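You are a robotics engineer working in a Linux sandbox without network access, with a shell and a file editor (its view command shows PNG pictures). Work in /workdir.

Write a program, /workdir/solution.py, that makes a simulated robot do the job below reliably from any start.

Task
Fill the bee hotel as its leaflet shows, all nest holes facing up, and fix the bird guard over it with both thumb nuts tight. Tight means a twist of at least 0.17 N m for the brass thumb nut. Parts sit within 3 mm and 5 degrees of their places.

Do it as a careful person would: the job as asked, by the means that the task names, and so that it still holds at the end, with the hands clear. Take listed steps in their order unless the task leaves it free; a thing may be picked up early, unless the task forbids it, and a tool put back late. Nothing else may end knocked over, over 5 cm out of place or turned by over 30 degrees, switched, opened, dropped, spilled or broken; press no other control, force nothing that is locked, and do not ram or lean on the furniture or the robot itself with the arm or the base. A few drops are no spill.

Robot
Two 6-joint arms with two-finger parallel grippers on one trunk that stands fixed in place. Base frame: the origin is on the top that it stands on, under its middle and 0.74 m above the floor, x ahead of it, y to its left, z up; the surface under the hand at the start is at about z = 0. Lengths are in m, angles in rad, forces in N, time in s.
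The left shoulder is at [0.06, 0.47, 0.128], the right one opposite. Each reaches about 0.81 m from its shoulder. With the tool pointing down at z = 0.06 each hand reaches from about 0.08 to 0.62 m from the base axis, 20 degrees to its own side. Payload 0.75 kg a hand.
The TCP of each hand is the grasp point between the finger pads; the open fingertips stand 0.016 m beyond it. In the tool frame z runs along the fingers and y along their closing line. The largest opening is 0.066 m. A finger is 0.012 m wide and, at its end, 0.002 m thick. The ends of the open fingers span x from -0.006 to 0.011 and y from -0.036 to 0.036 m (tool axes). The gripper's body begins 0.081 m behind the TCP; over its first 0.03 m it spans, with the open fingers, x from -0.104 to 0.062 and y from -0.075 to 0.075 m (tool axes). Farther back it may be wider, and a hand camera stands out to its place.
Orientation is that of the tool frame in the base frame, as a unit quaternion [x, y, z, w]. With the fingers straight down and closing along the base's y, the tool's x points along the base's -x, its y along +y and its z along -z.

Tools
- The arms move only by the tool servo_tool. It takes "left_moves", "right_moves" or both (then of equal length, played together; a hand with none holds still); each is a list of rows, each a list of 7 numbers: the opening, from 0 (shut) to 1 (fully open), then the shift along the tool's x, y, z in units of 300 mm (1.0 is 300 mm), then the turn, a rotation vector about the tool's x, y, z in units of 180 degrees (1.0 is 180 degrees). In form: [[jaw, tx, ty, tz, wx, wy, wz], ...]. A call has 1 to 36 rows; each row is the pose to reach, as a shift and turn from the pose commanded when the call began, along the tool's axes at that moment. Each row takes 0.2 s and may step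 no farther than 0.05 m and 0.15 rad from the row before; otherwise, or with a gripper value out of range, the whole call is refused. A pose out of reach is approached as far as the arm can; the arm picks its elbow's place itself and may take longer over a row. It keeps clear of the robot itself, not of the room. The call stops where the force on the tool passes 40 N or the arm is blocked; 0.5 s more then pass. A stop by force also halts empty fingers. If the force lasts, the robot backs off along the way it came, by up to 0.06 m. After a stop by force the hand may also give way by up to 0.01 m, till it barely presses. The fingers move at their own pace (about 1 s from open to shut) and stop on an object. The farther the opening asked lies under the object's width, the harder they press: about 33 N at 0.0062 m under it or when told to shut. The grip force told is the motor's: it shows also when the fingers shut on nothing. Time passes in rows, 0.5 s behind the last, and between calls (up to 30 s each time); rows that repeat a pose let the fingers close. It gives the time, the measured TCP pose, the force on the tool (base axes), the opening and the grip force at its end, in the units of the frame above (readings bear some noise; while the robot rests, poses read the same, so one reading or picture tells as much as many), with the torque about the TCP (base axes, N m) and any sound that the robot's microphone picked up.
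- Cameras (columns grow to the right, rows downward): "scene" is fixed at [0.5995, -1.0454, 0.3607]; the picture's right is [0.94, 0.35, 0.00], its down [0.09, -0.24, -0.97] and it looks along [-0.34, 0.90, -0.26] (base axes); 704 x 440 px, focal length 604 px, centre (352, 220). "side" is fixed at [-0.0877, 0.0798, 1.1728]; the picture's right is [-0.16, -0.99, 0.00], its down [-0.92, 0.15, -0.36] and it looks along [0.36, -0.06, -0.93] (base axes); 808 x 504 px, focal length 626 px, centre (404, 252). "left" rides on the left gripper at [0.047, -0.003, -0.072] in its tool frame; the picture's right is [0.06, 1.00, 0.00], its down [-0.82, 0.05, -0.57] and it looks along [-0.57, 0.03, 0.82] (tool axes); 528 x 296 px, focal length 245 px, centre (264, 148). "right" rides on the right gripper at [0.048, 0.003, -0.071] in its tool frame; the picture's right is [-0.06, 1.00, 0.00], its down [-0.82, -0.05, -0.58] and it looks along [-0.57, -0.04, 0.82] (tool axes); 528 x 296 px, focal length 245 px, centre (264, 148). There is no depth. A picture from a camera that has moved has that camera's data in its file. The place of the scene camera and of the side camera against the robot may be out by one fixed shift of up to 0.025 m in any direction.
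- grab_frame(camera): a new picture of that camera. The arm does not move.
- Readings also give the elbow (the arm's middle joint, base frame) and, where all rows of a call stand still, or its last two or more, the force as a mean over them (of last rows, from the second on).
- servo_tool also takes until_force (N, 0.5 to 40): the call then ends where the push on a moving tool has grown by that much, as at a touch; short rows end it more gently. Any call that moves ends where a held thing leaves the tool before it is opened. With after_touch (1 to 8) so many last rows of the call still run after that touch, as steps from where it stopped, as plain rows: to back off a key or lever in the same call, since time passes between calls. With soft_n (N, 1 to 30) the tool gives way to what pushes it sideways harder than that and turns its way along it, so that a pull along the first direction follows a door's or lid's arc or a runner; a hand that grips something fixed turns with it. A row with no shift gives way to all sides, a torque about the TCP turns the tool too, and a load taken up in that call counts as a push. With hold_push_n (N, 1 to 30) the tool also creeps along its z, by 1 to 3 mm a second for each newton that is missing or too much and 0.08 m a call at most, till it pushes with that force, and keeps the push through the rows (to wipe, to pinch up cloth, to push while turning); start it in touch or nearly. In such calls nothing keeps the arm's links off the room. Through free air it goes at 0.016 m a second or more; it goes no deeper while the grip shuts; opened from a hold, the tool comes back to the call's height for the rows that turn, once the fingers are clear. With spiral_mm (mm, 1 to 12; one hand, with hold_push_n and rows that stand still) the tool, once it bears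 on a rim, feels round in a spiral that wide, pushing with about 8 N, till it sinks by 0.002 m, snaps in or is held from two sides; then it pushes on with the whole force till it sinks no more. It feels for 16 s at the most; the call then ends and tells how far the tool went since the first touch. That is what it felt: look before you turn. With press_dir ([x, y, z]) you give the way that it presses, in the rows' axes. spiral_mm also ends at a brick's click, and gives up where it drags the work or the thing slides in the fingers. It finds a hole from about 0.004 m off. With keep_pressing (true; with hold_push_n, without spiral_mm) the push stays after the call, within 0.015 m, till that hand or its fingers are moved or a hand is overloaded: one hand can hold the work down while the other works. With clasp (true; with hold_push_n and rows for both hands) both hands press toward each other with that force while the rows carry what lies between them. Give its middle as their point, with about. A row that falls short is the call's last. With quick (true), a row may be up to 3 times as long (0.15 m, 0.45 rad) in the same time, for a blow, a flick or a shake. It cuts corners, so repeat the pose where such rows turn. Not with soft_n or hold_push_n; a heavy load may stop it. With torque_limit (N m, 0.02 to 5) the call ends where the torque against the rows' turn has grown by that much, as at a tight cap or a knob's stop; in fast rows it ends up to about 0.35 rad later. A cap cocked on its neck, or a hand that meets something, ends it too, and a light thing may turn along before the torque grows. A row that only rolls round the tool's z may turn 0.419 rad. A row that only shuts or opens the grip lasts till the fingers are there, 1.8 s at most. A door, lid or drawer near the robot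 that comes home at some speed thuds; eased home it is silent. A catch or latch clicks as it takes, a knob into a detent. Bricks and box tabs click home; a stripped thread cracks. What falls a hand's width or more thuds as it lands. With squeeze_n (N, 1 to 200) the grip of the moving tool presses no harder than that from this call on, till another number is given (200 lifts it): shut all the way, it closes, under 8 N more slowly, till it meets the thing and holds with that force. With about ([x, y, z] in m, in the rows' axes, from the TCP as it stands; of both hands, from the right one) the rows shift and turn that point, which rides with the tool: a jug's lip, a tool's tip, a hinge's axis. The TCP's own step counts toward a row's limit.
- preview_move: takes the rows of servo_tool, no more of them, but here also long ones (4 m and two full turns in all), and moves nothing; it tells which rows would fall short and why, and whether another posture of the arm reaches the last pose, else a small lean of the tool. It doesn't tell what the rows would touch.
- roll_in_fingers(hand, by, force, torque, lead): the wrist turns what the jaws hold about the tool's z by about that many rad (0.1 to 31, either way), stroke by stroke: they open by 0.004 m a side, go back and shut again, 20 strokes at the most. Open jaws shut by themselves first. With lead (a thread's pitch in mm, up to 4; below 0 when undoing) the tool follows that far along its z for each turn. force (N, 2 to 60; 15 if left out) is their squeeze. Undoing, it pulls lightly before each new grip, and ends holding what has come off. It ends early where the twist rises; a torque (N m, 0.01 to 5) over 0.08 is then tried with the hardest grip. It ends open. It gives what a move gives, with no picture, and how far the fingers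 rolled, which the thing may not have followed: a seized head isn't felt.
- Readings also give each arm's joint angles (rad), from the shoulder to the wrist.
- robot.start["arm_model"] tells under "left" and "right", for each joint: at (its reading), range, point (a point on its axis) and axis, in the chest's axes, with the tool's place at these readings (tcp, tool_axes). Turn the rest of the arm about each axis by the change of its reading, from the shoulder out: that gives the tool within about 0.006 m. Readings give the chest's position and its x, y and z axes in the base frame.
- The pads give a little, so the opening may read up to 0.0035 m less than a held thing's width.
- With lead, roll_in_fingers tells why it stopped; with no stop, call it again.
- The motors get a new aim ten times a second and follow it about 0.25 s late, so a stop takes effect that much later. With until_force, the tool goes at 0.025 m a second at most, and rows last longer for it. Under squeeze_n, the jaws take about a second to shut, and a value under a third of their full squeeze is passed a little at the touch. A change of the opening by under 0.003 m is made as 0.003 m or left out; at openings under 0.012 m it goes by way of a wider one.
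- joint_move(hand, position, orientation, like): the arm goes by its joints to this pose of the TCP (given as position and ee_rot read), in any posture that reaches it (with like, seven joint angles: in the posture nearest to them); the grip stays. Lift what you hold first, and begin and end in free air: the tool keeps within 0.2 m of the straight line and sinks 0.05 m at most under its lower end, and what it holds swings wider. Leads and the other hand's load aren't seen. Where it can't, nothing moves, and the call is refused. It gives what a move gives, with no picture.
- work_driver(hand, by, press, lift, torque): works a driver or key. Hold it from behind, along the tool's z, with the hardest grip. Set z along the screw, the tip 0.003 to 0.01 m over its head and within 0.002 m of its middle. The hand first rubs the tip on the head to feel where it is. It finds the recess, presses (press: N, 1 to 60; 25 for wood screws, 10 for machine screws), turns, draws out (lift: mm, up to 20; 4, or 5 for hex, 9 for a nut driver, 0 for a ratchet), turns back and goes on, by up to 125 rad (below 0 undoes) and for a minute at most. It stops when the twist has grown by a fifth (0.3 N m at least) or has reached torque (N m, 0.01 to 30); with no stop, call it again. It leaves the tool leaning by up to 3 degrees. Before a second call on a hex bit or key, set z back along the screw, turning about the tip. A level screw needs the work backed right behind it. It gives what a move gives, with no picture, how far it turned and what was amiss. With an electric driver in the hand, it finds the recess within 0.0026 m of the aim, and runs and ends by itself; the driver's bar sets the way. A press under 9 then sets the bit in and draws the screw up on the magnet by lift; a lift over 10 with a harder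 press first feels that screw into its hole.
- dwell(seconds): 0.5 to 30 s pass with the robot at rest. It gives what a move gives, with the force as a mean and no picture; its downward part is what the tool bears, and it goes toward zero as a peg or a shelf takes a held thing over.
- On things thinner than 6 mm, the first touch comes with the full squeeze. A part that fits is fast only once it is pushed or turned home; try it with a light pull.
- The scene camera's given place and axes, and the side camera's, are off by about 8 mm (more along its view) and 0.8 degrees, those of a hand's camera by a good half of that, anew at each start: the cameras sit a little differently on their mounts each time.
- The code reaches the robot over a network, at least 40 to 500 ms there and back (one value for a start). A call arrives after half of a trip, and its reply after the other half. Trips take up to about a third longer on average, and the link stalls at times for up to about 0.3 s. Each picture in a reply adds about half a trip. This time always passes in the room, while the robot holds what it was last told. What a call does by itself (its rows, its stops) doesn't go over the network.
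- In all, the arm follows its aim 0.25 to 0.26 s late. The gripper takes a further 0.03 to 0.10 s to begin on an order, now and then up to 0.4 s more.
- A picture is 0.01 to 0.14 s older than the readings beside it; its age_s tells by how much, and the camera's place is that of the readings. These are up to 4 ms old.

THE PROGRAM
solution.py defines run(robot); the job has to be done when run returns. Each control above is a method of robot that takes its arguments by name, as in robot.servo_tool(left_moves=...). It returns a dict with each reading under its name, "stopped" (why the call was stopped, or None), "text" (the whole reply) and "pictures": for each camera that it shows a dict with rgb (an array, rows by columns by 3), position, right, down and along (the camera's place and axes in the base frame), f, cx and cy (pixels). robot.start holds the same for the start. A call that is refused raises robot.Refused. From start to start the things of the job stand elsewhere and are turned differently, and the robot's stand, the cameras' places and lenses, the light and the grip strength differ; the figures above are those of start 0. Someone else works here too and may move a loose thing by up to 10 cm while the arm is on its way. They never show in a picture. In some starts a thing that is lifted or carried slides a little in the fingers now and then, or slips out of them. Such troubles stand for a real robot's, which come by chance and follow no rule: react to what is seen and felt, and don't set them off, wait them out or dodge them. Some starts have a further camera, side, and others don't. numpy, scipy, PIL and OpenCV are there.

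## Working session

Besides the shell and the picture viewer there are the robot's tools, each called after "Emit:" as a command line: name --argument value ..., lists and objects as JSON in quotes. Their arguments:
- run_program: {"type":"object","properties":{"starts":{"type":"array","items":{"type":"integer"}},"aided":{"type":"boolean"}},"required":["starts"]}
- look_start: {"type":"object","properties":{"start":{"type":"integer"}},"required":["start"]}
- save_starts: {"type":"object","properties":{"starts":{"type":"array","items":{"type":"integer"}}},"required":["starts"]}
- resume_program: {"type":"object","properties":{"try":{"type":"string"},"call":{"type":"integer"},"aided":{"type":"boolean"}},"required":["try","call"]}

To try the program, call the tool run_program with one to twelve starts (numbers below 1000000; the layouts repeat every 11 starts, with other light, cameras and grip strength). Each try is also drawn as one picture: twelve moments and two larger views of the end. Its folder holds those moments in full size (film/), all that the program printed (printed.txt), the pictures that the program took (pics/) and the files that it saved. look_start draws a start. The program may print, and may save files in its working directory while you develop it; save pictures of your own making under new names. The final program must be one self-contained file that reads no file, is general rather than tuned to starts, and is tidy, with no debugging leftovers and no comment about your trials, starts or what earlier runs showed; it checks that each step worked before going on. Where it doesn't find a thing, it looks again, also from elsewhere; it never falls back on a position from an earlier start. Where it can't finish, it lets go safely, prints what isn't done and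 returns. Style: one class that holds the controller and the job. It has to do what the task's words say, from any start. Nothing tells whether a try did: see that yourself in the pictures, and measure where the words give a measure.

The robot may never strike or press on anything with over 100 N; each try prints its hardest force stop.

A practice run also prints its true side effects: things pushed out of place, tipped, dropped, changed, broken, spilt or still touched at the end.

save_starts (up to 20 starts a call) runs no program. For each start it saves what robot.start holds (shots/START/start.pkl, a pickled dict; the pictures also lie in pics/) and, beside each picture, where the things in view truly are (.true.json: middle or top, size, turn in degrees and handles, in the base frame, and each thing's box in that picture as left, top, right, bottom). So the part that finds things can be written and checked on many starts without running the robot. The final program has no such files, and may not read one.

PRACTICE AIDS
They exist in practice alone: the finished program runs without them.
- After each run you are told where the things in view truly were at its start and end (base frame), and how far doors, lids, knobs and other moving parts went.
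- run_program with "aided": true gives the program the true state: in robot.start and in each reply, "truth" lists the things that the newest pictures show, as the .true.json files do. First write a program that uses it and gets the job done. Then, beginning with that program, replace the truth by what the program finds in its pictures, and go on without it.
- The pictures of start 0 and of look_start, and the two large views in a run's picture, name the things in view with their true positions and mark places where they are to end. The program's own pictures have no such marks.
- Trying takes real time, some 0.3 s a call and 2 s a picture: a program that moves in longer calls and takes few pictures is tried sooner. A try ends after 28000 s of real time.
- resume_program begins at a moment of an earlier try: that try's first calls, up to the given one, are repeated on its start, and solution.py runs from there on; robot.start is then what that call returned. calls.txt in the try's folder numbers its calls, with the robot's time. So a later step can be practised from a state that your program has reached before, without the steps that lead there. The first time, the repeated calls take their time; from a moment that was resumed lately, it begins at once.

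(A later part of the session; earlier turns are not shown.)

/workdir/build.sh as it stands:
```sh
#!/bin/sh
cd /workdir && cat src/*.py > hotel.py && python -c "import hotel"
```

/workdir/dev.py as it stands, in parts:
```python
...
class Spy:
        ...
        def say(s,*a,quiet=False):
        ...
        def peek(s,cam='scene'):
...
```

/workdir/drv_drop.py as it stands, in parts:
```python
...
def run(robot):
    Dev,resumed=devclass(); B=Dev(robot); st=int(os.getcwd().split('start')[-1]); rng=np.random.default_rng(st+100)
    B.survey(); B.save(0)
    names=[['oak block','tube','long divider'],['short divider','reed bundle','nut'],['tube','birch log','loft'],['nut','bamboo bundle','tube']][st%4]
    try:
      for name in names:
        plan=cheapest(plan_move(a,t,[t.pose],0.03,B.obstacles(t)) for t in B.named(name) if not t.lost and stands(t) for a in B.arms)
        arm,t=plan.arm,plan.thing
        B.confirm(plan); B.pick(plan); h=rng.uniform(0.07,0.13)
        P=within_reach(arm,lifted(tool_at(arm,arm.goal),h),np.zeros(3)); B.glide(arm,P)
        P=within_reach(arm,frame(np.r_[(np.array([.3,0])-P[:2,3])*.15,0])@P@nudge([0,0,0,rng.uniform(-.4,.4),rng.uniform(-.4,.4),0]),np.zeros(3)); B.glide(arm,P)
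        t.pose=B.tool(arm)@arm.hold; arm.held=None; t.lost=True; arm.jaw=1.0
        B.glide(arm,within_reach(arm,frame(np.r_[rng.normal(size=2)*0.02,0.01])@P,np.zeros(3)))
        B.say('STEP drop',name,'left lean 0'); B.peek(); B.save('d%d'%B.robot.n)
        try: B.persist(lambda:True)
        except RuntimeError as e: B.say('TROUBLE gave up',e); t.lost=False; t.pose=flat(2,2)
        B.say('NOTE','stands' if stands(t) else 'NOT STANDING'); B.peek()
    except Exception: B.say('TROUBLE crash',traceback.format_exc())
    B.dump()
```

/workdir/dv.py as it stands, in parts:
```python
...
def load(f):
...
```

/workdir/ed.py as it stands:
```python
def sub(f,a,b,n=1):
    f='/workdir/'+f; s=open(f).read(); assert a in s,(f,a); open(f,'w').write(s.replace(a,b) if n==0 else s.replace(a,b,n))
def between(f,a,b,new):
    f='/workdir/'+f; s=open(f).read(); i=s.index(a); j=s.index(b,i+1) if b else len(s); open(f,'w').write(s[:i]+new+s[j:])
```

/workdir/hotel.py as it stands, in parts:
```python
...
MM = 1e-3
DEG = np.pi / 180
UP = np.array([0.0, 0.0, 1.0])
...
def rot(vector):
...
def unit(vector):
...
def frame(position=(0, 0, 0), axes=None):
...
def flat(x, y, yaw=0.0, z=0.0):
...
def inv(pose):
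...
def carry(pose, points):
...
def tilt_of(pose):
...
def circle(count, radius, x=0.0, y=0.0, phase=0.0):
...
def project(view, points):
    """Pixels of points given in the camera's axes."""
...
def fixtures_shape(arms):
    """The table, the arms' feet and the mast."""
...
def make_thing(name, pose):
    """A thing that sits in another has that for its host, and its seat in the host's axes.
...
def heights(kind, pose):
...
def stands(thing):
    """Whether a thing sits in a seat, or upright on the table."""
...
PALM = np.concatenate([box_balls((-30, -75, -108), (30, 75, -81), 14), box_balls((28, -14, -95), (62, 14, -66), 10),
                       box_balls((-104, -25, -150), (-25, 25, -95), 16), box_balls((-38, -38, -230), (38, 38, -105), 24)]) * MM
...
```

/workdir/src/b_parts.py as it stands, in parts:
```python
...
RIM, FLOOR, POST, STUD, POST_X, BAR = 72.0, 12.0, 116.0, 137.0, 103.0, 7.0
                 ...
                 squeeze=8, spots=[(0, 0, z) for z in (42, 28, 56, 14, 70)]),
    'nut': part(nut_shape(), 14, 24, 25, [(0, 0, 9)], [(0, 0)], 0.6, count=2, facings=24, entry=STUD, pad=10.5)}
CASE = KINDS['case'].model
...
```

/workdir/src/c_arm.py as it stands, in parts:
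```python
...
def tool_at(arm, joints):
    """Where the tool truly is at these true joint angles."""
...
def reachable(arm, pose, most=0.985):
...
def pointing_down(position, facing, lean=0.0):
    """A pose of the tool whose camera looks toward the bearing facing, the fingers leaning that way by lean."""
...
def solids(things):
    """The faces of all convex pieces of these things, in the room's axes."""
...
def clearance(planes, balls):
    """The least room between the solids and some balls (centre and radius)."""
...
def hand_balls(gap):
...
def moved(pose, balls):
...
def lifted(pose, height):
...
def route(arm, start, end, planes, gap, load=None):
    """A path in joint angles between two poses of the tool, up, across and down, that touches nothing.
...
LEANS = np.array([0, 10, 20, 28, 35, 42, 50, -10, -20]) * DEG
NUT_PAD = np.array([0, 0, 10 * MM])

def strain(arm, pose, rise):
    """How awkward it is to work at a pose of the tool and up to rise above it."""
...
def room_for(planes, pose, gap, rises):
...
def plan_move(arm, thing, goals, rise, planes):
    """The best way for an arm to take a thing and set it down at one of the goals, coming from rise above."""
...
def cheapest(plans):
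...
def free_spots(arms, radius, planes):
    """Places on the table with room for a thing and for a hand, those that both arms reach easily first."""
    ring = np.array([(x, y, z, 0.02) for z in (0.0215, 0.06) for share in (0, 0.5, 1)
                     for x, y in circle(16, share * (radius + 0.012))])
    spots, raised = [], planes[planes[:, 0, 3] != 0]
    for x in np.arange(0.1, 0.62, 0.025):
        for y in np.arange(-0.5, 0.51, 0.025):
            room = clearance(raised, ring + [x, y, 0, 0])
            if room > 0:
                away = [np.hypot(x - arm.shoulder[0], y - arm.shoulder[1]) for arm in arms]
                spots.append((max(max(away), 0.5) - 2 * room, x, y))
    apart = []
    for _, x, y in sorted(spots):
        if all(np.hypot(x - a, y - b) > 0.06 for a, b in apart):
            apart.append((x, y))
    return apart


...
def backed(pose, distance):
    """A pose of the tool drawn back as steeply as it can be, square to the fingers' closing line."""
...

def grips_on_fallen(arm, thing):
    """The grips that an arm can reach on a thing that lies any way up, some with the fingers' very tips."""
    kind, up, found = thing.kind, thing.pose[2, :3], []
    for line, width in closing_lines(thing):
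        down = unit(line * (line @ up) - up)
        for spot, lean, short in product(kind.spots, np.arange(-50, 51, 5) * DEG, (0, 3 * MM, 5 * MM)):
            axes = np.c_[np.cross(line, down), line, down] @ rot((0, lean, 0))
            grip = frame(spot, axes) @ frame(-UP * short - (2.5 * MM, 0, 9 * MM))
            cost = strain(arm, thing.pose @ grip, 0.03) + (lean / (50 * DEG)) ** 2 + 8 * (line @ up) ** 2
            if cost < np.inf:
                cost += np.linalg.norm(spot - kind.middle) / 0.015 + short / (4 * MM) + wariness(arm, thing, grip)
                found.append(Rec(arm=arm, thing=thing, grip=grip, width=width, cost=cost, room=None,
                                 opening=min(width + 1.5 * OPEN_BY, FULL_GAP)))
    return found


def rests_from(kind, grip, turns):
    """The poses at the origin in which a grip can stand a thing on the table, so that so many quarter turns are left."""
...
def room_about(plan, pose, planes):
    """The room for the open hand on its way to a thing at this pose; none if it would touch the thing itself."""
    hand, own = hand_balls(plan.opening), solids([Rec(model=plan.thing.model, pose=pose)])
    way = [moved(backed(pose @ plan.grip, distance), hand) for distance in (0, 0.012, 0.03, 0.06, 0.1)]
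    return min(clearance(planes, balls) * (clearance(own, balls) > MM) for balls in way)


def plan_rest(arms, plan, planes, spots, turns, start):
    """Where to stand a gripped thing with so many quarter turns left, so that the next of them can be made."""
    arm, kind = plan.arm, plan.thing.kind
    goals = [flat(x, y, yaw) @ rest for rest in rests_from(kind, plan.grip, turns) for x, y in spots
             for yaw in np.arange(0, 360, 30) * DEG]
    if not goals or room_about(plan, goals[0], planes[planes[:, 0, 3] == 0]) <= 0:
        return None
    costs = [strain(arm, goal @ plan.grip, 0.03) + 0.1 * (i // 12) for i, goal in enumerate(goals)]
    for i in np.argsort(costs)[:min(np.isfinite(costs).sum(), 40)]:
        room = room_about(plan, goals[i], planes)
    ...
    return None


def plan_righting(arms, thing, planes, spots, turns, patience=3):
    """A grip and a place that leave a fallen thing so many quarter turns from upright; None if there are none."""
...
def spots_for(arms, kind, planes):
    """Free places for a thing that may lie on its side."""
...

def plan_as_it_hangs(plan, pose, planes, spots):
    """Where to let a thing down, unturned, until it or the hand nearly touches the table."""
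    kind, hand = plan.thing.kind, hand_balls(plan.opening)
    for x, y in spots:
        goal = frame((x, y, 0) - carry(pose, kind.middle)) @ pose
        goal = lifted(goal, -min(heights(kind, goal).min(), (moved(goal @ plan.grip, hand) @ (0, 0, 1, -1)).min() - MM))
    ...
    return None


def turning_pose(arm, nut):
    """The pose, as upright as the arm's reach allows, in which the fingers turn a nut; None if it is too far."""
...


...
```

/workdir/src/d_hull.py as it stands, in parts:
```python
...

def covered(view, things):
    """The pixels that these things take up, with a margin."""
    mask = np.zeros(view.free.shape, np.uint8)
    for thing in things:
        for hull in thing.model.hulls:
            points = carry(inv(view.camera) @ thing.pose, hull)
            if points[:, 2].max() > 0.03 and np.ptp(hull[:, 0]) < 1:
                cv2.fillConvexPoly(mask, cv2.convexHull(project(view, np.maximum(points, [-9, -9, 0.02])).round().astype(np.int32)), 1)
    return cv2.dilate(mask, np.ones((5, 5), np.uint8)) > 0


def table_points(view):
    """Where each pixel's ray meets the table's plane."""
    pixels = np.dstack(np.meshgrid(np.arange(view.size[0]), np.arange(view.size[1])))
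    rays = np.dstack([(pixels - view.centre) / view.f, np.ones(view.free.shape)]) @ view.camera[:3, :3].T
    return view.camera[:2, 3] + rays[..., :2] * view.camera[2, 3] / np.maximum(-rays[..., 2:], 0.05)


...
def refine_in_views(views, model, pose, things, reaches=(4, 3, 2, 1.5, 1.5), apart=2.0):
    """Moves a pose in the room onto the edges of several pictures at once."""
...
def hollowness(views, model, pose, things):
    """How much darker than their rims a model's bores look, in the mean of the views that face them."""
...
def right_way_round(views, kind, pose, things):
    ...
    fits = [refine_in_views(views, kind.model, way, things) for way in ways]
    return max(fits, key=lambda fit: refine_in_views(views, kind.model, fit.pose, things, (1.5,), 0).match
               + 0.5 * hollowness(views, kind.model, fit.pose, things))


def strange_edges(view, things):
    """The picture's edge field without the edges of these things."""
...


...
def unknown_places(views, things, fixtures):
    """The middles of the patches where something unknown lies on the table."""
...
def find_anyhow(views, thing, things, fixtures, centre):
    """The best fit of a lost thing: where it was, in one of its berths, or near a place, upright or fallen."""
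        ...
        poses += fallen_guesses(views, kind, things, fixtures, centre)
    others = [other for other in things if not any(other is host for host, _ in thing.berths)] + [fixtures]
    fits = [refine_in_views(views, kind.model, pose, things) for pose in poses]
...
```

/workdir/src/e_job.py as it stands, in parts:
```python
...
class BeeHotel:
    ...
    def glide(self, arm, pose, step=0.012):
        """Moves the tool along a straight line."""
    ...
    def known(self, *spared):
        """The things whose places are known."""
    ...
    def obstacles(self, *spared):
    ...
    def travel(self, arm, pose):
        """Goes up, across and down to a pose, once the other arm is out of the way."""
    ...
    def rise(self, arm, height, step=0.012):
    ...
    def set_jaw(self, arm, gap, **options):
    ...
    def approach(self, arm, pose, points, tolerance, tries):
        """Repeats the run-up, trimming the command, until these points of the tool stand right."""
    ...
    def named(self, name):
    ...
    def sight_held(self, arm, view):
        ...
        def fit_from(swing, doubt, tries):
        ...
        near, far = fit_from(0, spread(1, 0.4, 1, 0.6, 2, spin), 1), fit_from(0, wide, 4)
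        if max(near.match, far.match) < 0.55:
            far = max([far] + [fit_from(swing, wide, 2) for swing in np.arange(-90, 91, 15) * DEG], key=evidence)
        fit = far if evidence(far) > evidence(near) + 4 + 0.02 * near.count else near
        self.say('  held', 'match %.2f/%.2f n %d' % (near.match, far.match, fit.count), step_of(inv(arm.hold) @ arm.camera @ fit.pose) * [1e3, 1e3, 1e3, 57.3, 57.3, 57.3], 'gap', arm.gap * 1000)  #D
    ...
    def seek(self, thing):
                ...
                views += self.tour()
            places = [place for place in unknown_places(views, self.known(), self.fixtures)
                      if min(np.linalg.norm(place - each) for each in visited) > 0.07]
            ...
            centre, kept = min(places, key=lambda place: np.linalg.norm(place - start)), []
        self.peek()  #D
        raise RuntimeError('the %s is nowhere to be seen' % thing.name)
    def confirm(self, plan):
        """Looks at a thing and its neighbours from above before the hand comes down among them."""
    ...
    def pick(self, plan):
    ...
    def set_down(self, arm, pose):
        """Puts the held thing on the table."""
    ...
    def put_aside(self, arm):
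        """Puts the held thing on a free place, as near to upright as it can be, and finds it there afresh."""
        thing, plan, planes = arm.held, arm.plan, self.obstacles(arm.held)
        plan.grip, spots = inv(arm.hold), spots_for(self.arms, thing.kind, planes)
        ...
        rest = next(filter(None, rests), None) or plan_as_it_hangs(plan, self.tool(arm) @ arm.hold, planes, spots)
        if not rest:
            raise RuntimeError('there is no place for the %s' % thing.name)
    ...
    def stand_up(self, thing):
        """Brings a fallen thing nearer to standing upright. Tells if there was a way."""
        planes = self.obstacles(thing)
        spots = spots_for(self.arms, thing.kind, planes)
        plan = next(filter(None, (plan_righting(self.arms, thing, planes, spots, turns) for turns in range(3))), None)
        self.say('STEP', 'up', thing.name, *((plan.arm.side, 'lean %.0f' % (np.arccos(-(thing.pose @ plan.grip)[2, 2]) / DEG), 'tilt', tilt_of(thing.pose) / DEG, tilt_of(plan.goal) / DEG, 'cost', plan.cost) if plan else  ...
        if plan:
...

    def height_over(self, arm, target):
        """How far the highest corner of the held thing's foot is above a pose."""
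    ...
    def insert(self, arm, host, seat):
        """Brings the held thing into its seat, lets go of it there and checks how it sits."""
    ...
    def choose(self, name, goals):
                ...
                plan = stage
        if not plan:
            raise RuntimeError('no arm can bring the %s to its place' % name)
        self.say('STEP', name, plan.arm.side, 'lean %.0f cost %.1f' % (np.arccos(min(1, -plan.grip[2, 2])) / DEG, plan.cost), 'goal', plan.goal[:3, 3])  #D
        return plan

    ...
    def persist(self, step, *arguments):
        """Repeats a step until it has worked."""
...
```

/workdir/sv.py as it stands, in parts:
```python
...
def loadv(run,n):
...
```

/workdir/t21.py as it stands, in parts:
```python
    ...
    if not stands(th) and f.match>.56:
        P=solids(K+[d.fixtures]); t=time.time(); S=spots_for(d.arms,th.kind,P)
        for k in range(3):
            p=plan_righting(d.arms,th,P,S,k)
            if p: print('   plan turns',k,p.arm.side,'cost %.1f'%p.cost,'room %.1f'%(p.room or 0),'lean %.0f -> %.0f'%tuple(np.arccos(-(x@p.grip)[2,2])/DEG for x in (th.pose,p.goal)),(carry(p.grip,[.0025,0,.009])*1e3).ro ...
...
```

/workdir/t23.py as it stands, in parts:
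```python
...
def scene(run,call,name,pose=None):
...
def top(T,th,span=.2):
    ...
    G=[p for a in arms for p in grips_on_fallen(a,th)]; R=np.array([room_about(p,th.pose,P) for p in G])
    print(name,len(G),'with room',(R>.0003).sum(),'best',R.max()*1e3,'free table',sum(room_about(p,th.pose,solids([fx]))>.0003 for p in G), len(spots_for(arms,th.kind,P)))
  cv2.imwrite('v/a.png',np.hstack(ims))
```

View /workdir/v/a.png

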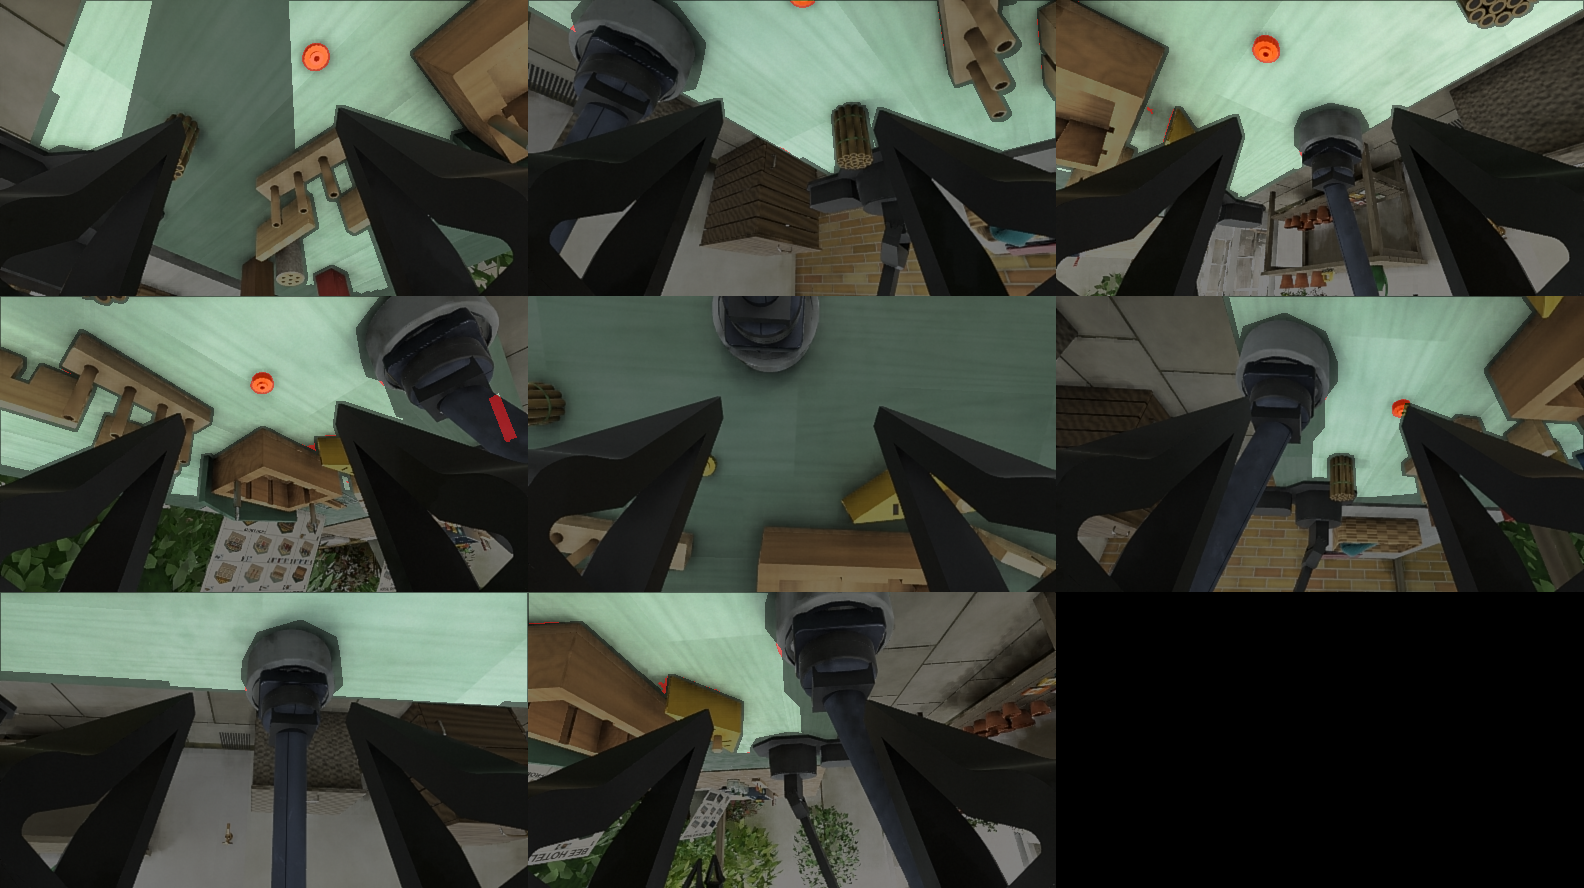

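```bash
cd /workdir && cat > /tmp/e3.py <<'EOF'
import sys; sys.path.insert(0,'/workdir')
from ed import *
H='src/d_hull.py'; F='src/e_job.py'; A='src/c_arm.py'
between(H,'def covered(','def table_points(','''def covered(view, things):
    """The pixels that these things take up, with a margin."""
    mask = np.zeros(view.free.shape, np.uint8)
    for thing in things:
        for hull in thing.model.hulls:
            points = carry(inv(view.camera) @ thing.pose, hull)
            ahead, behind = points[points[:, 2] > 0.02], points[points[:, 2] <= 0.02, None]
            if len(ahead) and np.ptp(hull[:, 0]) < 1:
                cuts = ahead + (behind - ahead) * (ahead[:, 2:] - 0.02) / (ahead - behind)[..., 2:]
                pixels = project(view, np.r_[ahead, cuts.reshape(-1, 3)])
                cv2.fillConvexPoly(mask, cv2.convexHull(pixels.round().astype(np.int32)), 1)
    return cv2.dilate(mask, np.ones((5, 5), np.uint8)) > 0


''')
between(H,'    return max(fits, key=lambda fit: refine_in_views','def strange_edges','''
    def merit(fit):
        sunk = max(-heights(kind, fit.pose).min() - 1.5 * MM, 0)
        fine = refine_in_views(views, kind.model, fit.pose, things, (1.5,), 0)
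        return fine.match + 0.5 * hollowness(views, kind.model, fit.pose, things) - sunk / 0.02

    return max(fits, key=merit)


''')
sub(H,"for host, _ in thing.berths)] + [fixtures]","for host, _ in thing.berths)]")
sub(F,'''        if max(near.match, far.match) < 0.55:
            far = max([far] + [fit_from(swing, wide, 2) for swing in np.arange(-90, 91, 15) * DEG], key=evidence)
''','''        if max(near.match, far.match) < 0.4:
            swung = [fit_from(swing, wide, 2) for swing in np.arange(-60, 61, 15) * DEG]
            far = max([far] + [fit for fit in swung if fit.match > 0.6], key=evidence)
''')
between(F,'            places = [place for place in unknown_places','        self.peek()  #D','''            fresh = ([place for place in places if min(np.linalg.norm(place - each) for each in visited) > 0.04]
                     for places in (unknown_places(views, self.known(), self.fixtures), start + circle(8, 0.16)))
            centre, kept = min(next(filter(None, fresh), [start]), key=lambda place: np.linalg.norm(place - start)), []
''')
sub(F,"np.arccos(-(thing.pose @ plan.grip)[2, 2])","np.arccos(min(1, -(thing.pose @ plan.grip)[2, 2]))")
sub(A,'''def turning_pose(''','''def can_grip(arms, thing, planes):
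    return any(room_about(plan, thing.pose, planes) > 1.5 * MM for arm in arms for plan in grips_on_fallen(arm, thing))


def pushes(arm, thing, heading, planes):
    """Poses from which the fingers can push a thing along a heading, each with their opening and their room."""
    way = flat(0, 0, heading)
    corners = carry(inv(way) @ thing.pose, thing.kind.corners)
    low, high = corners.min(0), corners.max(0)
    tip = carry(way, (low[0] - 9 * MM, (low[1] + high[1]) / 2, np.clip(0.35 * high[2], 4.5 * MM, 0.015)))
    for gap, (turn, edge), lean in product((min(0.4 * (high[1] - low[1]), 0.025), 2 * MM), ((0, -1.3), (np.pi, 8.6)),
                                           (22, 10, 0, 35)):
        pose = pointing_down(tip, heading + turn, lean * DEG * np.cos(turn)) @ frame((-edge * MM, 0, -16 * MM))
        if strain(arm, pose, 0.03) < np.inf and room_for(np.r_[planes, solids([thing])], pose, gap, (0, 0.03, 0.06)) > MM:
            yield pose, gap


def plan_push(arms, thing, planes):
    """The shortest push along one of a thing's own axes that leaves room to grip it; None if there is none."""
    axes = [axis for axis in thing.pose[:3, :3].T if abs(axis[2]) < 0.3]
    headings = [np.arctan2(axis[1], axis[0]) + turn for axis in axes for turn in (0, np.pi)]
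    if len(axes) == 2 and thing.kind.facings == 24 and abs(thing.pose[2, 2]) > 0.95:
        headings = np.arange(0, 360, 30) * DEG
    elif thing.kind.facings == 24:
        headings = np.arctan2(thing.pose[1, 2], thing.pose[0, 2]) + np.arange(4) * np.pi / 2
    body = moved(lifted(thing.pose, 2 * MM), thing.kind.balls)
    for length, heading in product(np.arange(0.03, 0.16, 0.02), headings):
        shift = length * np.array([np.cos(heading), np.sin(heading), 0])
        way = [frame(shift * share) for share in np.linspace(0.1, 1, 6)]
        pushed = make_thing(thing.name, way[-1] @ thing.pose)
        if min(clearance(planes, moved(step, body)) for step in way) < -2 * MM or not can_grip(arms, pushed, planes):
            continue
        for arm in arms:
            for pose, gap in pushes(arm, thing, heading, planes):
                if all(reachable(arm, step @ pose) and room_for(planes, step @ pose, gap, [0]) > MM for step in way):
                    return Rec(arm=arm, pose=pose, gap=gap, shift=shift)
    return None


def plan_clearing(arms, thing, other, planes):
    """A move that takes another thing away from one that it hems in; None if that is no help or can't be done."""
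    if not can_grip(arms, thing, planes):
        return None
    planes = np.r_[planes, solids([thing])]
    spots = [spot for spot in free_spots(arms, other.kind.radius, planes)
             if np.linalg.norm(spot - thing.pose[:2, 3]) > 0.08 + thing.kind.radius + other.kind.radius]
    goals = [flat(x, y, yaw) for x, y in spots[:3] for yaw in np.arange(0, 360, 45) * DEG]
    return cheapest(plan_move(arm, other, goals, 0.03, planes) for arm in arms)


def turning_pose(''')
sub(F,'''    def height_over(''','''    def make_room(self, thing):
        """Takes a neighbour away from a thing that can't be gripped, or else pushes the thing into the open."""
        for other in self.known(thing):
            near = np.linalg.norm(other.pose[:2, 3] - thing.pose[:2, 3]) < 0.1 + thing.kind.radius + other.kind.radius
            if near and other.kind.turns and not other.host and stands(other):
                plan = plan_clearing(self.arms, thing, other, self.obstacles(thing, other))
                if plan:
                    self.say('STEP clear', other.name, plan.arm.side, 'lean 0')  #D
                    self.confirm(plan)
                    self.pick(plan)
                    self.set_down(plan.arm, plan.goal)
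                    return True
        plan = plan_push(self.arms, thing, self.obstacles(thing))
        if plan:
            self.say('STEP push', thing.name, plan.arm.side, 'lean 0', plan.shift * 1000)  #D
            self.push(thing, plan)
        return bool(plan)

    def push(self, thing, plan):
        arm, end = plan.arm, frame(plan.shift + 9 * MM * unit(plan.shift)) @ plan.pose
        self.set_jaw(arm, plan.gap)
        self.travel(arm, lifted(plan.pose, 0.03))
        self.approach(arm, plan.pose, UP[None] * 16 * MM, 2 * MM, 4)
        thing.lost, thing.pose = True, frame(plan.shift) @ thing.pose
        self.glide(arm, end, 0.004)
        self.glide(arm, frame(-0.01 * unit(plan.shift)) @ tool_at(arm, arm.goal))
        self.rise(arm, 0.06)

    def height_over(''')
sub(F,'''        if not plan:
            raise RuntimeError('no arm can bring the %s to its place' % name)
''','''        if not plan:
            any(self.make_room(thing) for thing in self.named(name) if not thing.host)
            raise RuntimeError('no arm can bring the %s to its place' % name)
''')
EOF
python /tmp/e3.py && ./build.sh && cat > t25.py <<'EOF'
from t23 import *
for run,call,name in [('019_start0',274,'tube'),('019_start0',313,'long divider'),('019_start3',342,'bamboo bundle'),('019_start3',342,'short divider')]:
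    arms,T,th,fx=scene(run,call,name); P=solids([t for t in T if t is not th]+[fx]); t0=time.time()
    p=plan_push(arms,th,P); print(name,'push',p and (p.arm.side,p.shift*1e3,p.gap,p.pose[:3,2]),'%.0fs'%(time.time()-t0)); t0=time.time()
    for o in T:
        if o is not th and o.kind.turns and stands(o) and o.name!='tube' and np.linalg.norm(o.pose[:2,3]-th.pose[:2,3])<.1+o.kind.radius+th.kind.radius:
            p=plan_clearing(arms,th,o,solids([t for t in T if t is not th and t is not o]+[fx])); print('   clear',o.name,p and (p.arm.side,p.goal[:2,3]*1e3),'%.0fs'%(time.time()-t0))
import sv
for run,a,b in [('019_start3',88,111),('019_start3',248,271),('019_start1',224,247)]:
    S=pickle.load(open(f'runs/{run}/state_0.pkl','rb')); arms=[Rec(**x) for x in S['arms']]; fx=Rec(model=fixtures_shape(arms),pose=np.eye(4))
    V=[sv.loadv(run,n) for n in sorted(int(x[-8:-4]) for x in glob.glob(f'runs/{run}/vw/*.pkl')) if a<n<=b]
    T=V[0].things; th=max([t for t in T if t.name=='nut'],key=lambda t:t.pose[2,3]); K=[t for t in T if t is not th]
    f=find_anyhow(V,th,K,fx,th.pose[:2,3].copy()); print('nut %.2f'%f.match,f.count,carry(f.pose,th.kind.middle)*1e3,tilt_of(f.pose)/DEG)
    th.pose=f.pose; P=solids(K+[fx]); S=spots_for(arms,th.kind,P)
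    for k in range(3):
            p=plan_righting(arms,th,P,S,k)
            if p: print('   plan turns',k,p.arm.side,'cost %.1f'%p.cost,'lean %.0f -> %.0f'%tuple(np.arccos(-(x@p.grip)[2,2])/DEG for x in (th.pose,p.goal))); break
EOF
python t25.py
```

```text
Still running in the background as job /tmp/bash_jobs.1000/04b9975f91ca (pid 7184).
```

```bash
cat /tmp/bash_jobs.1000/04b9975f91ca/stdout /tmp/bash_jobs.1000/04b9975f91ca/stderr; kill -- -$(cat /tmp/bash_jobs.1000/04b9975f91ca/pid)
```

```text
(no output)
```

```bash
cd /workdir && cat > /tmp/e4.py <<'EOF'
import sys; sys.path.insert(0,'/workdir')
from ed import *
A='src/c_arm.py'
between(A,'    way = [moved(backed(pose @ plan.grip','def plan_rest(','''    room = np.inf
    for distance in (0, 0.012, 0.03, 0.06, 0.1):
        balls = moved(backed(pose @ plan.grip, distance), hand)
        room = min(room, clearance(planes, balls))
        if room <= 0 or clearance(own, balls) < MM:
            return 0.0
    return room


''')
sub(A,"def grips_on_fallen(arm, thing):","def grips_on_fallen(arm, thing, step=5):")
sub(A,"np.arange(-50, 51, 5) * DEG, (0, 3","np.arange(-50, 51, step) * DEG, (0, 3")
sub(A,'''    return any(room_about(plan, thing.pose, planes) > 1.5 * MM for arm in arms for plan in grips_on_fallen(arm, thing))''','''    return any(room_about(plan, thing.pose, planes) > MM for arm in arms for plan in grips_on_fallen(arm, thing, 25))''')
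EOF
python /tmp/e4.py && ./build.sh && timeout 300 python -u -m cProfile -s tottime t25.py | head -50
```

```text
tube push None 0s
   clear short divider None 0s
long divider push ('left', array([  1.9, -29.9,   0. ]), np.float64(0.02406764494431145), array([ 0.,  0., -1.])) 0s
   clear loft None 0s
   clear guard None 0s
bamboo bundle push None 2s
short divider push None 1s
   clear short divider None 0s
nut 0.84 326 [162.06 -68.62   5.99] 178.89806911816575
   plan turns 2 right cost 2.4 lean 0 -> 1
nut 0.78 403 [161.67 -68.75   6.14] 179.19402437122378
   plan turns 2 right cost 2.3 lean 0 -> 1
nut 0.84 187 [ 213.9  -186.02    6.3 ] 178.29198229445697
```

```bash
cd /workdir && cat > /tmp/e5.py <<'EOF'
import sys; sys.path.insert(0,'/workdir')
from ed import *
A='src/c_arm.py'; F='src/e_job.py'
sub('src/b_parts.py',"entry=STUD, pad=10.5)}","entry=STUD, pad=10.5,\n                spots=[(0, 0, z) for z in (9, 7, 11, 5.5)])}")
between(A,'def plan_rest(','def plan_as_it_hangs(','''def make_yard(arms, kind, planes):
    """Where a thing can be stood up: the arms, what is in the way, free spots, and the rests known to lead on."""
    spots = free_spots(arms, max(kind.radius, kind.height / 2), planes) + free_spots(arms, 0.02, planes)
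    return Rec(arms=arms, planes=planes, spots=spots[:6], onward={})


def leads_on(yard, thing, pose, turns):
    """Whether the next quarter turn can be made from a rest."""
    axes = pose[:3, 2:3] if thing.kind.facings == 24 else pose[:3, 1:3]
    key = tuple(np.r_[carry(pose, thing.kind.middle) * 50, axes.ravel() * 5].round())
    if turns and key not in yard.onward:
        yard.onward[key] = bool(plan_righting(yard, make_thing(thing.name, pose), turns - 1, 1, 6))
    return not turns or yard.onward[key]


def plan_rest(yard, plan, turns, start):
    """Where to stand a gripped thing with so many quarter turns left, so that the next of them can be made."""
    arm, kind = plan.arm, plan.thing.kind
    goals = [flat(x, y, yaw) @ rest for rest in rests_from(kind, plan.grip, turns) for x, y in yard.spots
             for yaw in np.arange(0, 360, 30) * DEG]
    costs = [strain(arm, goal @ plan.grip, 0.03) + 0.1 * (i // 12) for i, goal in enumerate(goals)]
    for i in np.argsort(costs)[:min(np.isfinite(costs).sum(), 20)]:
        room = room_about(plan, goals[i], yard.planes)
        if room and leads_on(yard, plan.thing, goals[i], turns) and route(
                arm, start, lifted(goals[i], 0.02) @ plan.grip, yard.planes, plan.width, moved(inv(plan.grip), kind.balls)):
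            return Rec(goal=goals[i], cost=costs[i] + max(1 - room / 0.004, 0))
    return None


def plan_righting(yard, thing, turns, wanted=4, most=25):
    """A grip and a place that leave a fallen thing so many quarter turns from upright; None if there are none."""
    plans = [plan for arm in yard.arms for plan in grips_on_fallen(arm, thing)]
    found, table = [], yard.planes[yard.planes[:, 0, 3] == 0]
    for plan in sorted(plans, key=lambda plan: plan.cost):
        if any(room_about(plan, rest, table) for rest in rests_from(thing.kind, plan.grip, turns)):
            room = room_about(plan, thing.pose, yard.planes)
            rest = room and plan_rest(yard, plan, turns, thing.pose @ plan.grip)
            if rest:
                plan.goal, plan.cost = rest.goal, plan.cost + rest.cost + 2 * max(1 - room / 0.003, 0)
                found.append(plan)
            most -= bool(room)
            if len(found) == wanted or not most:
                break
    return cheapest(found)


''')
sub(A,"def plan_as_it_hangs(plan, pose, planes, spots):","def plan_as_it_hangs(yard, plan, pose):")
between(A,"    for x, y in spots:\n        goal = frame((x, y, 0)","def can_grip(",'''    for x, y in yard.spots:
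        goal = frame((x, y, 0) - carry(pose, kind.middle)) @ pose
        goal = lifted(goal, -min(heights(kind, goal).min(), (moved(goal @ plan.grip, hand) @ (0, 0, 1, -1)).min() - MM))
        tool = goal @ plan.grip
        if strain(plan.arm, tool, 0.03) < np.inf and room_for(yard.planes, tool, plan.opening, [0]) > 0:
            return Rec(goal=goal)
    return None


''')
between(A,"    tip = carry(way, (low[0] - 9","def plan_push(",'''    tip = carry(way, (low[0] - PUSH_GAP, (low[1] + high[1]) / 2, np.clip(0.35 * high[2], 5.5 * MM, 0.015)))
    wide, planes = min(0.4 * (high[1] - low[1]), 0.025), np.r_[planes, solids([thing])]
    for lean, (turn, gap) in product((22, 10, 0, 35), ((0, wide), (180, wide), (0, MM), (180, MM), (90, MM), (-90, MM))):
        pose = pointing_down(tip, heading, lean * DEG) @ flat(0, 0, turn * DEG) @ frame(-TIP)
        if strain(arm, pose, 0.03) < np.inf and room_for(planes, pose, gap, (0, 0.03, 0.06)) > MM:
            yield pose, gap


''')
sub(A,"NUT_PAD = np.array([0, 0, 10 * MM])","NUT_PAD, TIP, PUSH_GAP = np.array([0, 0, 10]) * MM, np.array([3.6, 0, 16]) * MM, 0.014")
between(A,"    planes = np.r_[planes, solids([thing])]\n    spots = [spot","def turning_pose(",'''    around = np.r_[planes, solids([thing])]
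    for x, y in free_spots(arms, other.kind.radius, around)[:6]:
        goals = [flat(x, y, yaw) for yaw in np.arange(0, 360, 45) * DEG]
        plan = cheapest(plan_move(arm, other, goals, 0.03, around) for arm in arms)
        if plan and can_grip(arms, thing, np.r_[planes, solids([make_thing(other.name, plan.goal)])]):
            return plan
    return None


''')
sub(F,"frame(plan.shift + 9 * MM * unit(plan.shift))","frame(plan.shift + 0.7 * PUSH_GAP * unit(plan.shift))")
sub(F,"UP[None] * 16 * MM","TIP[None]")
between(F,"        thing, plan, planes = arm.held, arm.plan, self.obstacles(arm.held)","        if not rest:",'''        thing, plan = arm.held, arm.plan
        plan.grip, yard = inv(arm.hold), make_yard(self.arms, thing.kind, self.obstacles(thing))
        rests = (plan_rest(yard, plan, turns, tool_at(arm, arm.goal)) for turns in range(3))
        rest = next(filter(None, rests), None) or plan_as_it_hangs(yard, plan, self.tool(arm) @ arm.hold)
''')
between(F,"        planes = self.obstacles(thing)\n        spots = spots_for","        self.say('STEP', 'up'",'''        yard = make_yard(self.arms, thing.kind, self.obstacles(thing))
        plan = next(filter(None, (plan_righting(yard, thing, turns) for turns in range(3))), None)
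''')
sub('t25.py',"S=spots_for(arms,th.kind,P)","S=make_yard(arms,th.kind,P); t0=time.time()")
sub('t25.py',"p=plan_righting(arms,th,P,S,k)","p=plan_righting(S,th,k); print(k,'%.0fs'%(time.time()-t0))")
sub('t21.py',"S=spots_for(d.arms,th.kind,P)","S=make_yard(d.arms,th.kind,P)")
sub('t21.py',"plan_righting(d.arms,th,P,S,k)","plan_righting(S,th,k)")
sub('t23.py',", len(spots_for(arms,th.kind,P)))",")")
EOF
python /tmp/e5.py && ./build.sh && timeout 300 python -u t25.py
```

```text
tube push None 0s
   clear short divider None 0s
long divider push ('left', array([  1.9, -29.9,   0. ]), 0.001, array([ 0. , -0.4, -0.9])) 0s
   clear loft ('left', array([325., 500.])) 1s
   clear guard None 1s
bamboo bundle push None 2s
short divider push None 1s
   clear short divider None 0s
nut 0.84 326 [162.06 -68.62   5.99] 178.89806911816575
0 1s
1 5s
   plan turns 1 left cost 2.7 lean 40 -> 50
nut 0.78 403 [161.67 -68.75   6.14] 179.19402437122378
0 1s
1 4s
   plan turns 1 right cost 2.6 lean 40 -> 49
nut 0.84 187 [ 213.9  -186.02    6.3 ] 178.29198229445697
0 1s
1 3s
2 12s
```

```bash
cd /workdir && cat > t26.py <<'EOF'
from t23 import *
import hotel as H
arms,T,th,fx=scene('019_start3',342,'bamboo bundle'); P=solids([t for t in T if t is not th]+[fx])
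h0=np.arctan2(th.pose[1,2],th.pose[0,2])
body=moved(lifted(th.pose,2*MM),th.kind.balls)
for h in h0+np.arange(4)*np.pi/2:
    print('heading',round(h/DEG),[len(list(pushes(a,th,h,P))) for a in arms])
    for L in (.03,.07,.11,.15):
        s=L*np.array([np.cos(h),np.sin(h),0]); way=[frame(s*x) for x in np.linspace(.1,1,6)]
        print('   ',L,'sweep %.1f'%(1e3*min(clearance(P,moved(w,body)) for w in way)),can_grip(arms,make_thing(th.name,way[-1]@th.pose),P),[round(1e3*min(room_for(P,w@p,g,[0]) for w in way),1) for a in arms for p,g in pushes(a,th,h,P)])
import sv
run='019_start1'; S=pickle.load(open(f'runs/{run}/state_0.pkl','rb')); arms=[Rec(**x) for x in S['arms']]; fx=Rec(model=fixtures_shape(arms),pose=np.eye(4))
T=sv.loadv(run,247).things; th=max([t for t in T if t.name=='nut'],key=lambda t:t.pose[2,3]); th.pose=frame((.2139,-.186,.0133),rot((np.pi,0,0))); P=solids([t for t in T if t is not th]+[fx])
Y=make_yard(arms,th.kind,P); print(np.array(Y.spots)*1e3)
G=[p for a in arms for p in grips_on_fallen(a,th)]; R=np.array([room_about(p,th.pose,P) for p in G]); print(len(G),(R>0).sum())
plan_righting(Y,th,2); print(Y.onward.values())
cv2.imwrite('v/a.png',top(T,th))
EOF
timeout 300 python -u t26.py
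```

```text
heading 173 [0, 0]
    0.03 sweep 1.2 False []
    0.07 sweep 1.2 False []
    0.11 sweep 1.2 True []
    0.15 sweep 1.2 True []
heading 263 [0, 0]
    0.03 sweep 1.2 False []
    0.07 sweep 0.8 True []
    0.11 sweep 0.8 True []
    0.15 sweep -2.8 True []
heading 353 [0, 0]
    0.03 sweep -2.3 False []
    0.07 sweep -2.6 True []
    0.11 sweep -0.6 True []
    0.15 sweep -4.0 True []
heading 443 [0, 10]
    0.03 sweep -8.4 False [np.float64(4.8), np.float64(2.1), np.float64(6.7), np.float64(5.1), np.float64(5.4), np.float64(-4.2), np.float64(-11.1), np.float64(-2.4), np.float64(2.0), np.float64(2.2)]
    0.07 sweep -8.4 False [np.float64(-4.6), np.float64(-9.2), np.float64(-11.0), np.float64(-15.7), np.float64(-14.1), np.float64(-11.5), np.float64(-11.6), np.float64(-15.7), np.float64(-14.4), np.float64(-1.9)]
    0.11 sweep -8.4 False [np.float64(-16.2), np.float64(-14.8), np.float64(-14.0), np.float64(-15.9), np.float64(-14.5), np.float64(-13.6), np.float64(-14.0), np.float64(-14.8), np.float64(-14.8), np.float64(-12.1)]
    0.15 sweep -8.4 True [np.float64(-16.9), np.float64(-18.5), np.float64(-21.2), np.float64(-15.7), np.float64(-14.7), np.float64(-14.0), np.float64(-14.0), np.float64(-15.3), np.float64(-13.5), np.float64(-20.7)]
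[[ 150.  -25.]
 [ 100.   25.]
 [ 100.  -75.]
 [ 375.    0.]
 [ 175. -100.]
 [ 350.  -75.]]
3085 143
dict_values([False, False, False, False, False, False])
```

```bash
cd /workdir && cat > t27.py <<'EOF'
from t23 import *
import sv
run='019_start1'; S=pickle.load(open(f'runs/{run}/state_0.pkl','rb')); arms=[Rec(**x) for x in S['arms']]; fx=Rec(model=fixtures_shape(arms),pose=np.eye(4))
T=sv.loadv(run,247).things; th=max([t for t in T if t.name=='nut'],key=lambda t:t.pose[2,3]); P=solids([t for t in T if t is not th]+[fx])
Y=make_yard(arms,th.kind,P); table=P[P[:,0,3]==0]
for x,y in Y.spots:
    th.pose=frame((x,y,.014),rot((np.pi,0,0))); Y.onward={}; t0=time.time()
    G=[p for a in arms for p in grips_on_fallen(a,th) if any(room_about(p,r,table) for r in rests_from(th.kind,p.grip,1))]
    R=[p for p in G if room_about(p,th.pose,P)]
    p=plan_righting(Y,th,1); print((x,y),len(G),len(R),bool(p),sum(Y.onward.values()),len(Y.onward),'%.0fs'%(time.time()-t0))
hand=hand_balls(.043)
for lean in range(-55,56,5):
    print(lean,[round(1e3*(moved(pointing_down((0,0,0),0,lean*DEG)@frame((-.0025,0,-.009-s)),b)@(0,0,1,-1)).min(),1) for s in (0,.003,.005) for b in (hand[:-len(PALM)],)],[round(1e3*(moved(pointing_down((0,0,0),0,lean*DEG)@frame((-.0025,0,-.014)),PALM)@(0,0,1,-1)).min(),1)])
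EOF
timeout 300 python -u t27.py | sed 's/np.float64//g'
```

```text
((0.15), (-0.024999999999999578)) 1046 12 False 0 4 7s
((0.1), (0.025000000000000466)) 1054 28 False 0 4 7s
((0.1), (-0.07499999999999962)) 1100 26 False 0 2 6s
((0.3749999999999999), (4.440892098500626e-16)) 674 0 False 0 0 4s
((0.175), (-0.09999999999999964)) 1048 48 False 0 5 6s
((0.35), (-0.07499999999999962)) 764 0 False 0 0 4s
-55 [(-7.6), (-5.8), (-4.7)] [(-25.1)]
-50 [(-7.8), (-5.9), (-4.6)] [(-11.7)]
-45 [(-8.0), (-5.8), (-4.4)] [(1.6)]
-40 [(-8.1), (-5.8), (-4.3)] [(14.8)]
-35 [(-8.1), (-5.7), (-4.0)] [(27.8)]
-30 [(-8.1), (-5.6), (-3.8)] [(40.4)]
-25 [(-8.1), (-5.4), (-3.6)] [(52.7)]
-20 [(-8.0), (-5.2), (-3.3)] [(64.4)]
-15 [(-7.8), (-4.9), (-3.0)] [(75.4)]
-10 [(-7.6), (-4.6), (-2.7)] [(81.3)]
-5 [(-7.3), (-4.3), (-2.3)] [(79.5)]
0 [(-7.0), (-4.0), (-2.0)] [(77.0)]
5 [(-7.5), (-4.5), (-2.5)] [(72.1)]
10 [(-8.0), (-5.0), (-3.1)] [(66.6)]
15 [(-8.4), (-5.5), (-3.6)] [(60.4)]
20 [(-8.7), (-5.9), (-4.0)] [(53.8)]
25 [(-9.0), (-6.3), (-4.5)] [(46.7)]
30 [(-9.3), (-6.7), (-4.9)] [(39.1)]
35 [(-9.4), (-7.0), (-5.3)] [(31.2)]
40 [(-9.5), (-7.2), (-5.7)] [(22.9)]
45 [(-9.5), (-7.4), (-6.0)] [(14.4)]
50 [(-9.5), (-7.6), (-6.3)] [(5.7)]
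55 [(-9.4), (-7.6), (-6.5)] [(-3.1)]
```

```bash
cd /workdir && cat > /tmp/e6.py <<'EOF'
import sys; sys.path.insert(0,'/workdir')
from ed import *
A='src/c_arm.py'; F='src/e_job.py'
between(A,"    spots = free_spots(arms, max(kind.radius","def leads_on(",'''    least = max(kind.radius, kind.height / 2)
    spots = [spot for radius in (least + 0.08, least + 0.04, least, 0.02) for spot in free_spots(arms, radius, planes)[:4]]
    return Rec(arms=arms, planes=planes, spots=list(dict.fromkeys(spots))[:8], onward={})


''')
between(A,"    for lean, (turn, gap) in product((22","def plan_push(",'''    hands = [(0, wide), (180, wide), (0, MM), (180, MM), (90, MM), (-90, MM)]
    for slant, lean, (turn, gap) in product((0, 20, -20, 35, -35), (22, 10, 0, 35), hands):
        pose = frame(tip, rot(way[:3, 0] * slant * DEG)) @ pointing_down((0, 0, 0), heading, lean * DEG)
        pose = pose @ flat(0, 0, turn * DEG) @ frame(-TIP)
        if strain(arm, pose, 0.03) < np.inf and room_for(planes, pose, gap, (0, 0.03, 0.06)) > MM:
            yield pose, gap


''')
EOF
python /tmp/e6.py && ./build.sh && timeout 400 python -u t25.py
```

```text
tube push None 0s
   clear short divider None 0s
long divider push ('left', array([  1.9, -29.9,   0. ]), 0.001, array([ 0. , -0.4, -0.9])) 0s
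   clear loft ('left', array([325., 500.])) 1s
   clear guard None 1s
bamboo bundle push ('right', array([-89.2,  11.6,   0. ]), 0.001, array([-0.3,  0.4, -0.9])) 1s
short divider push None 2s
   clear short divider None 0s
nut 0.84 326 [162.06 -68.62   5.99] 178.89806911816575
0 1s
1 5s
   plan turns 1 right cost 2.6 lean 40 -> 51
nut 0.78 403 [161.67 -68.75   6.14] 179.19402437122378
0 1s
1 4s
   plan turns 1 right cost 2.4 lean 40 -> 49
nut 0.84 187 [ 213.9  -186.02    6.3 ] 178.29198229445697
0 1s
1 3s
2 5s
   plan turns 2 right cost 2.6 lean 1 -> 1
```

```bash
cd /workdir && python - <<'EOF'
import sys; sys.path.insert(0,'/workdir')
from ed import *
sub('src/c_arm.py',"            if room > 0:\n                away","            if room > 0 and abs(y) + radius < 0.56:\n                away")
sub('drv_drop.py',"names=[['oak block','tube','long divider'],['short divider','reed bundle','nut'],['tube','birch log','loft'],['nut','bamboo bundle','tube']][st%4]","names=[['long divider','tube holder'],['short divider','loft'],['nut','blue block'],['nut','bamboo bundle'],['short divider','tube'],['guard','long divider']][st%6]")
sub('drv_drop.py',"rng.uniform(-.4,.4),rng.uniform(-.4,.4),0]","rng.choice([-.45,.45]),rng.uniform(-.4,.4),0]")
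sub('drv_drop.py',"B.persist(lambda:True)","B.persist(lambda:stands(t) or not B.make_room(t))")
sub('drv_drop.py',"st+100","st+(100 if st==3 else 200)")
EOF
./build.sh; cp drv_drop.py solution.py; cat > dl.sh <<'EOF'
for r in "$@"; do echo "== $r"; grep -E "STEP|SEEK|TROUBLE|NOTE|aside|gripped|STOPPED|held|Error|File" runs/$r/log.txt | sed 's/array//g; s/  */ /g' | cut -c1-150 | awk '!/lean 99/ || !seen[$5 $6]++' | awk '!/held match/ || $5+0<0.5 || /[ \[]-?([4-9]|[0-9][0-9])\.[0-9]* .*gap/'; done
EOF
```

```text
(no output)
```

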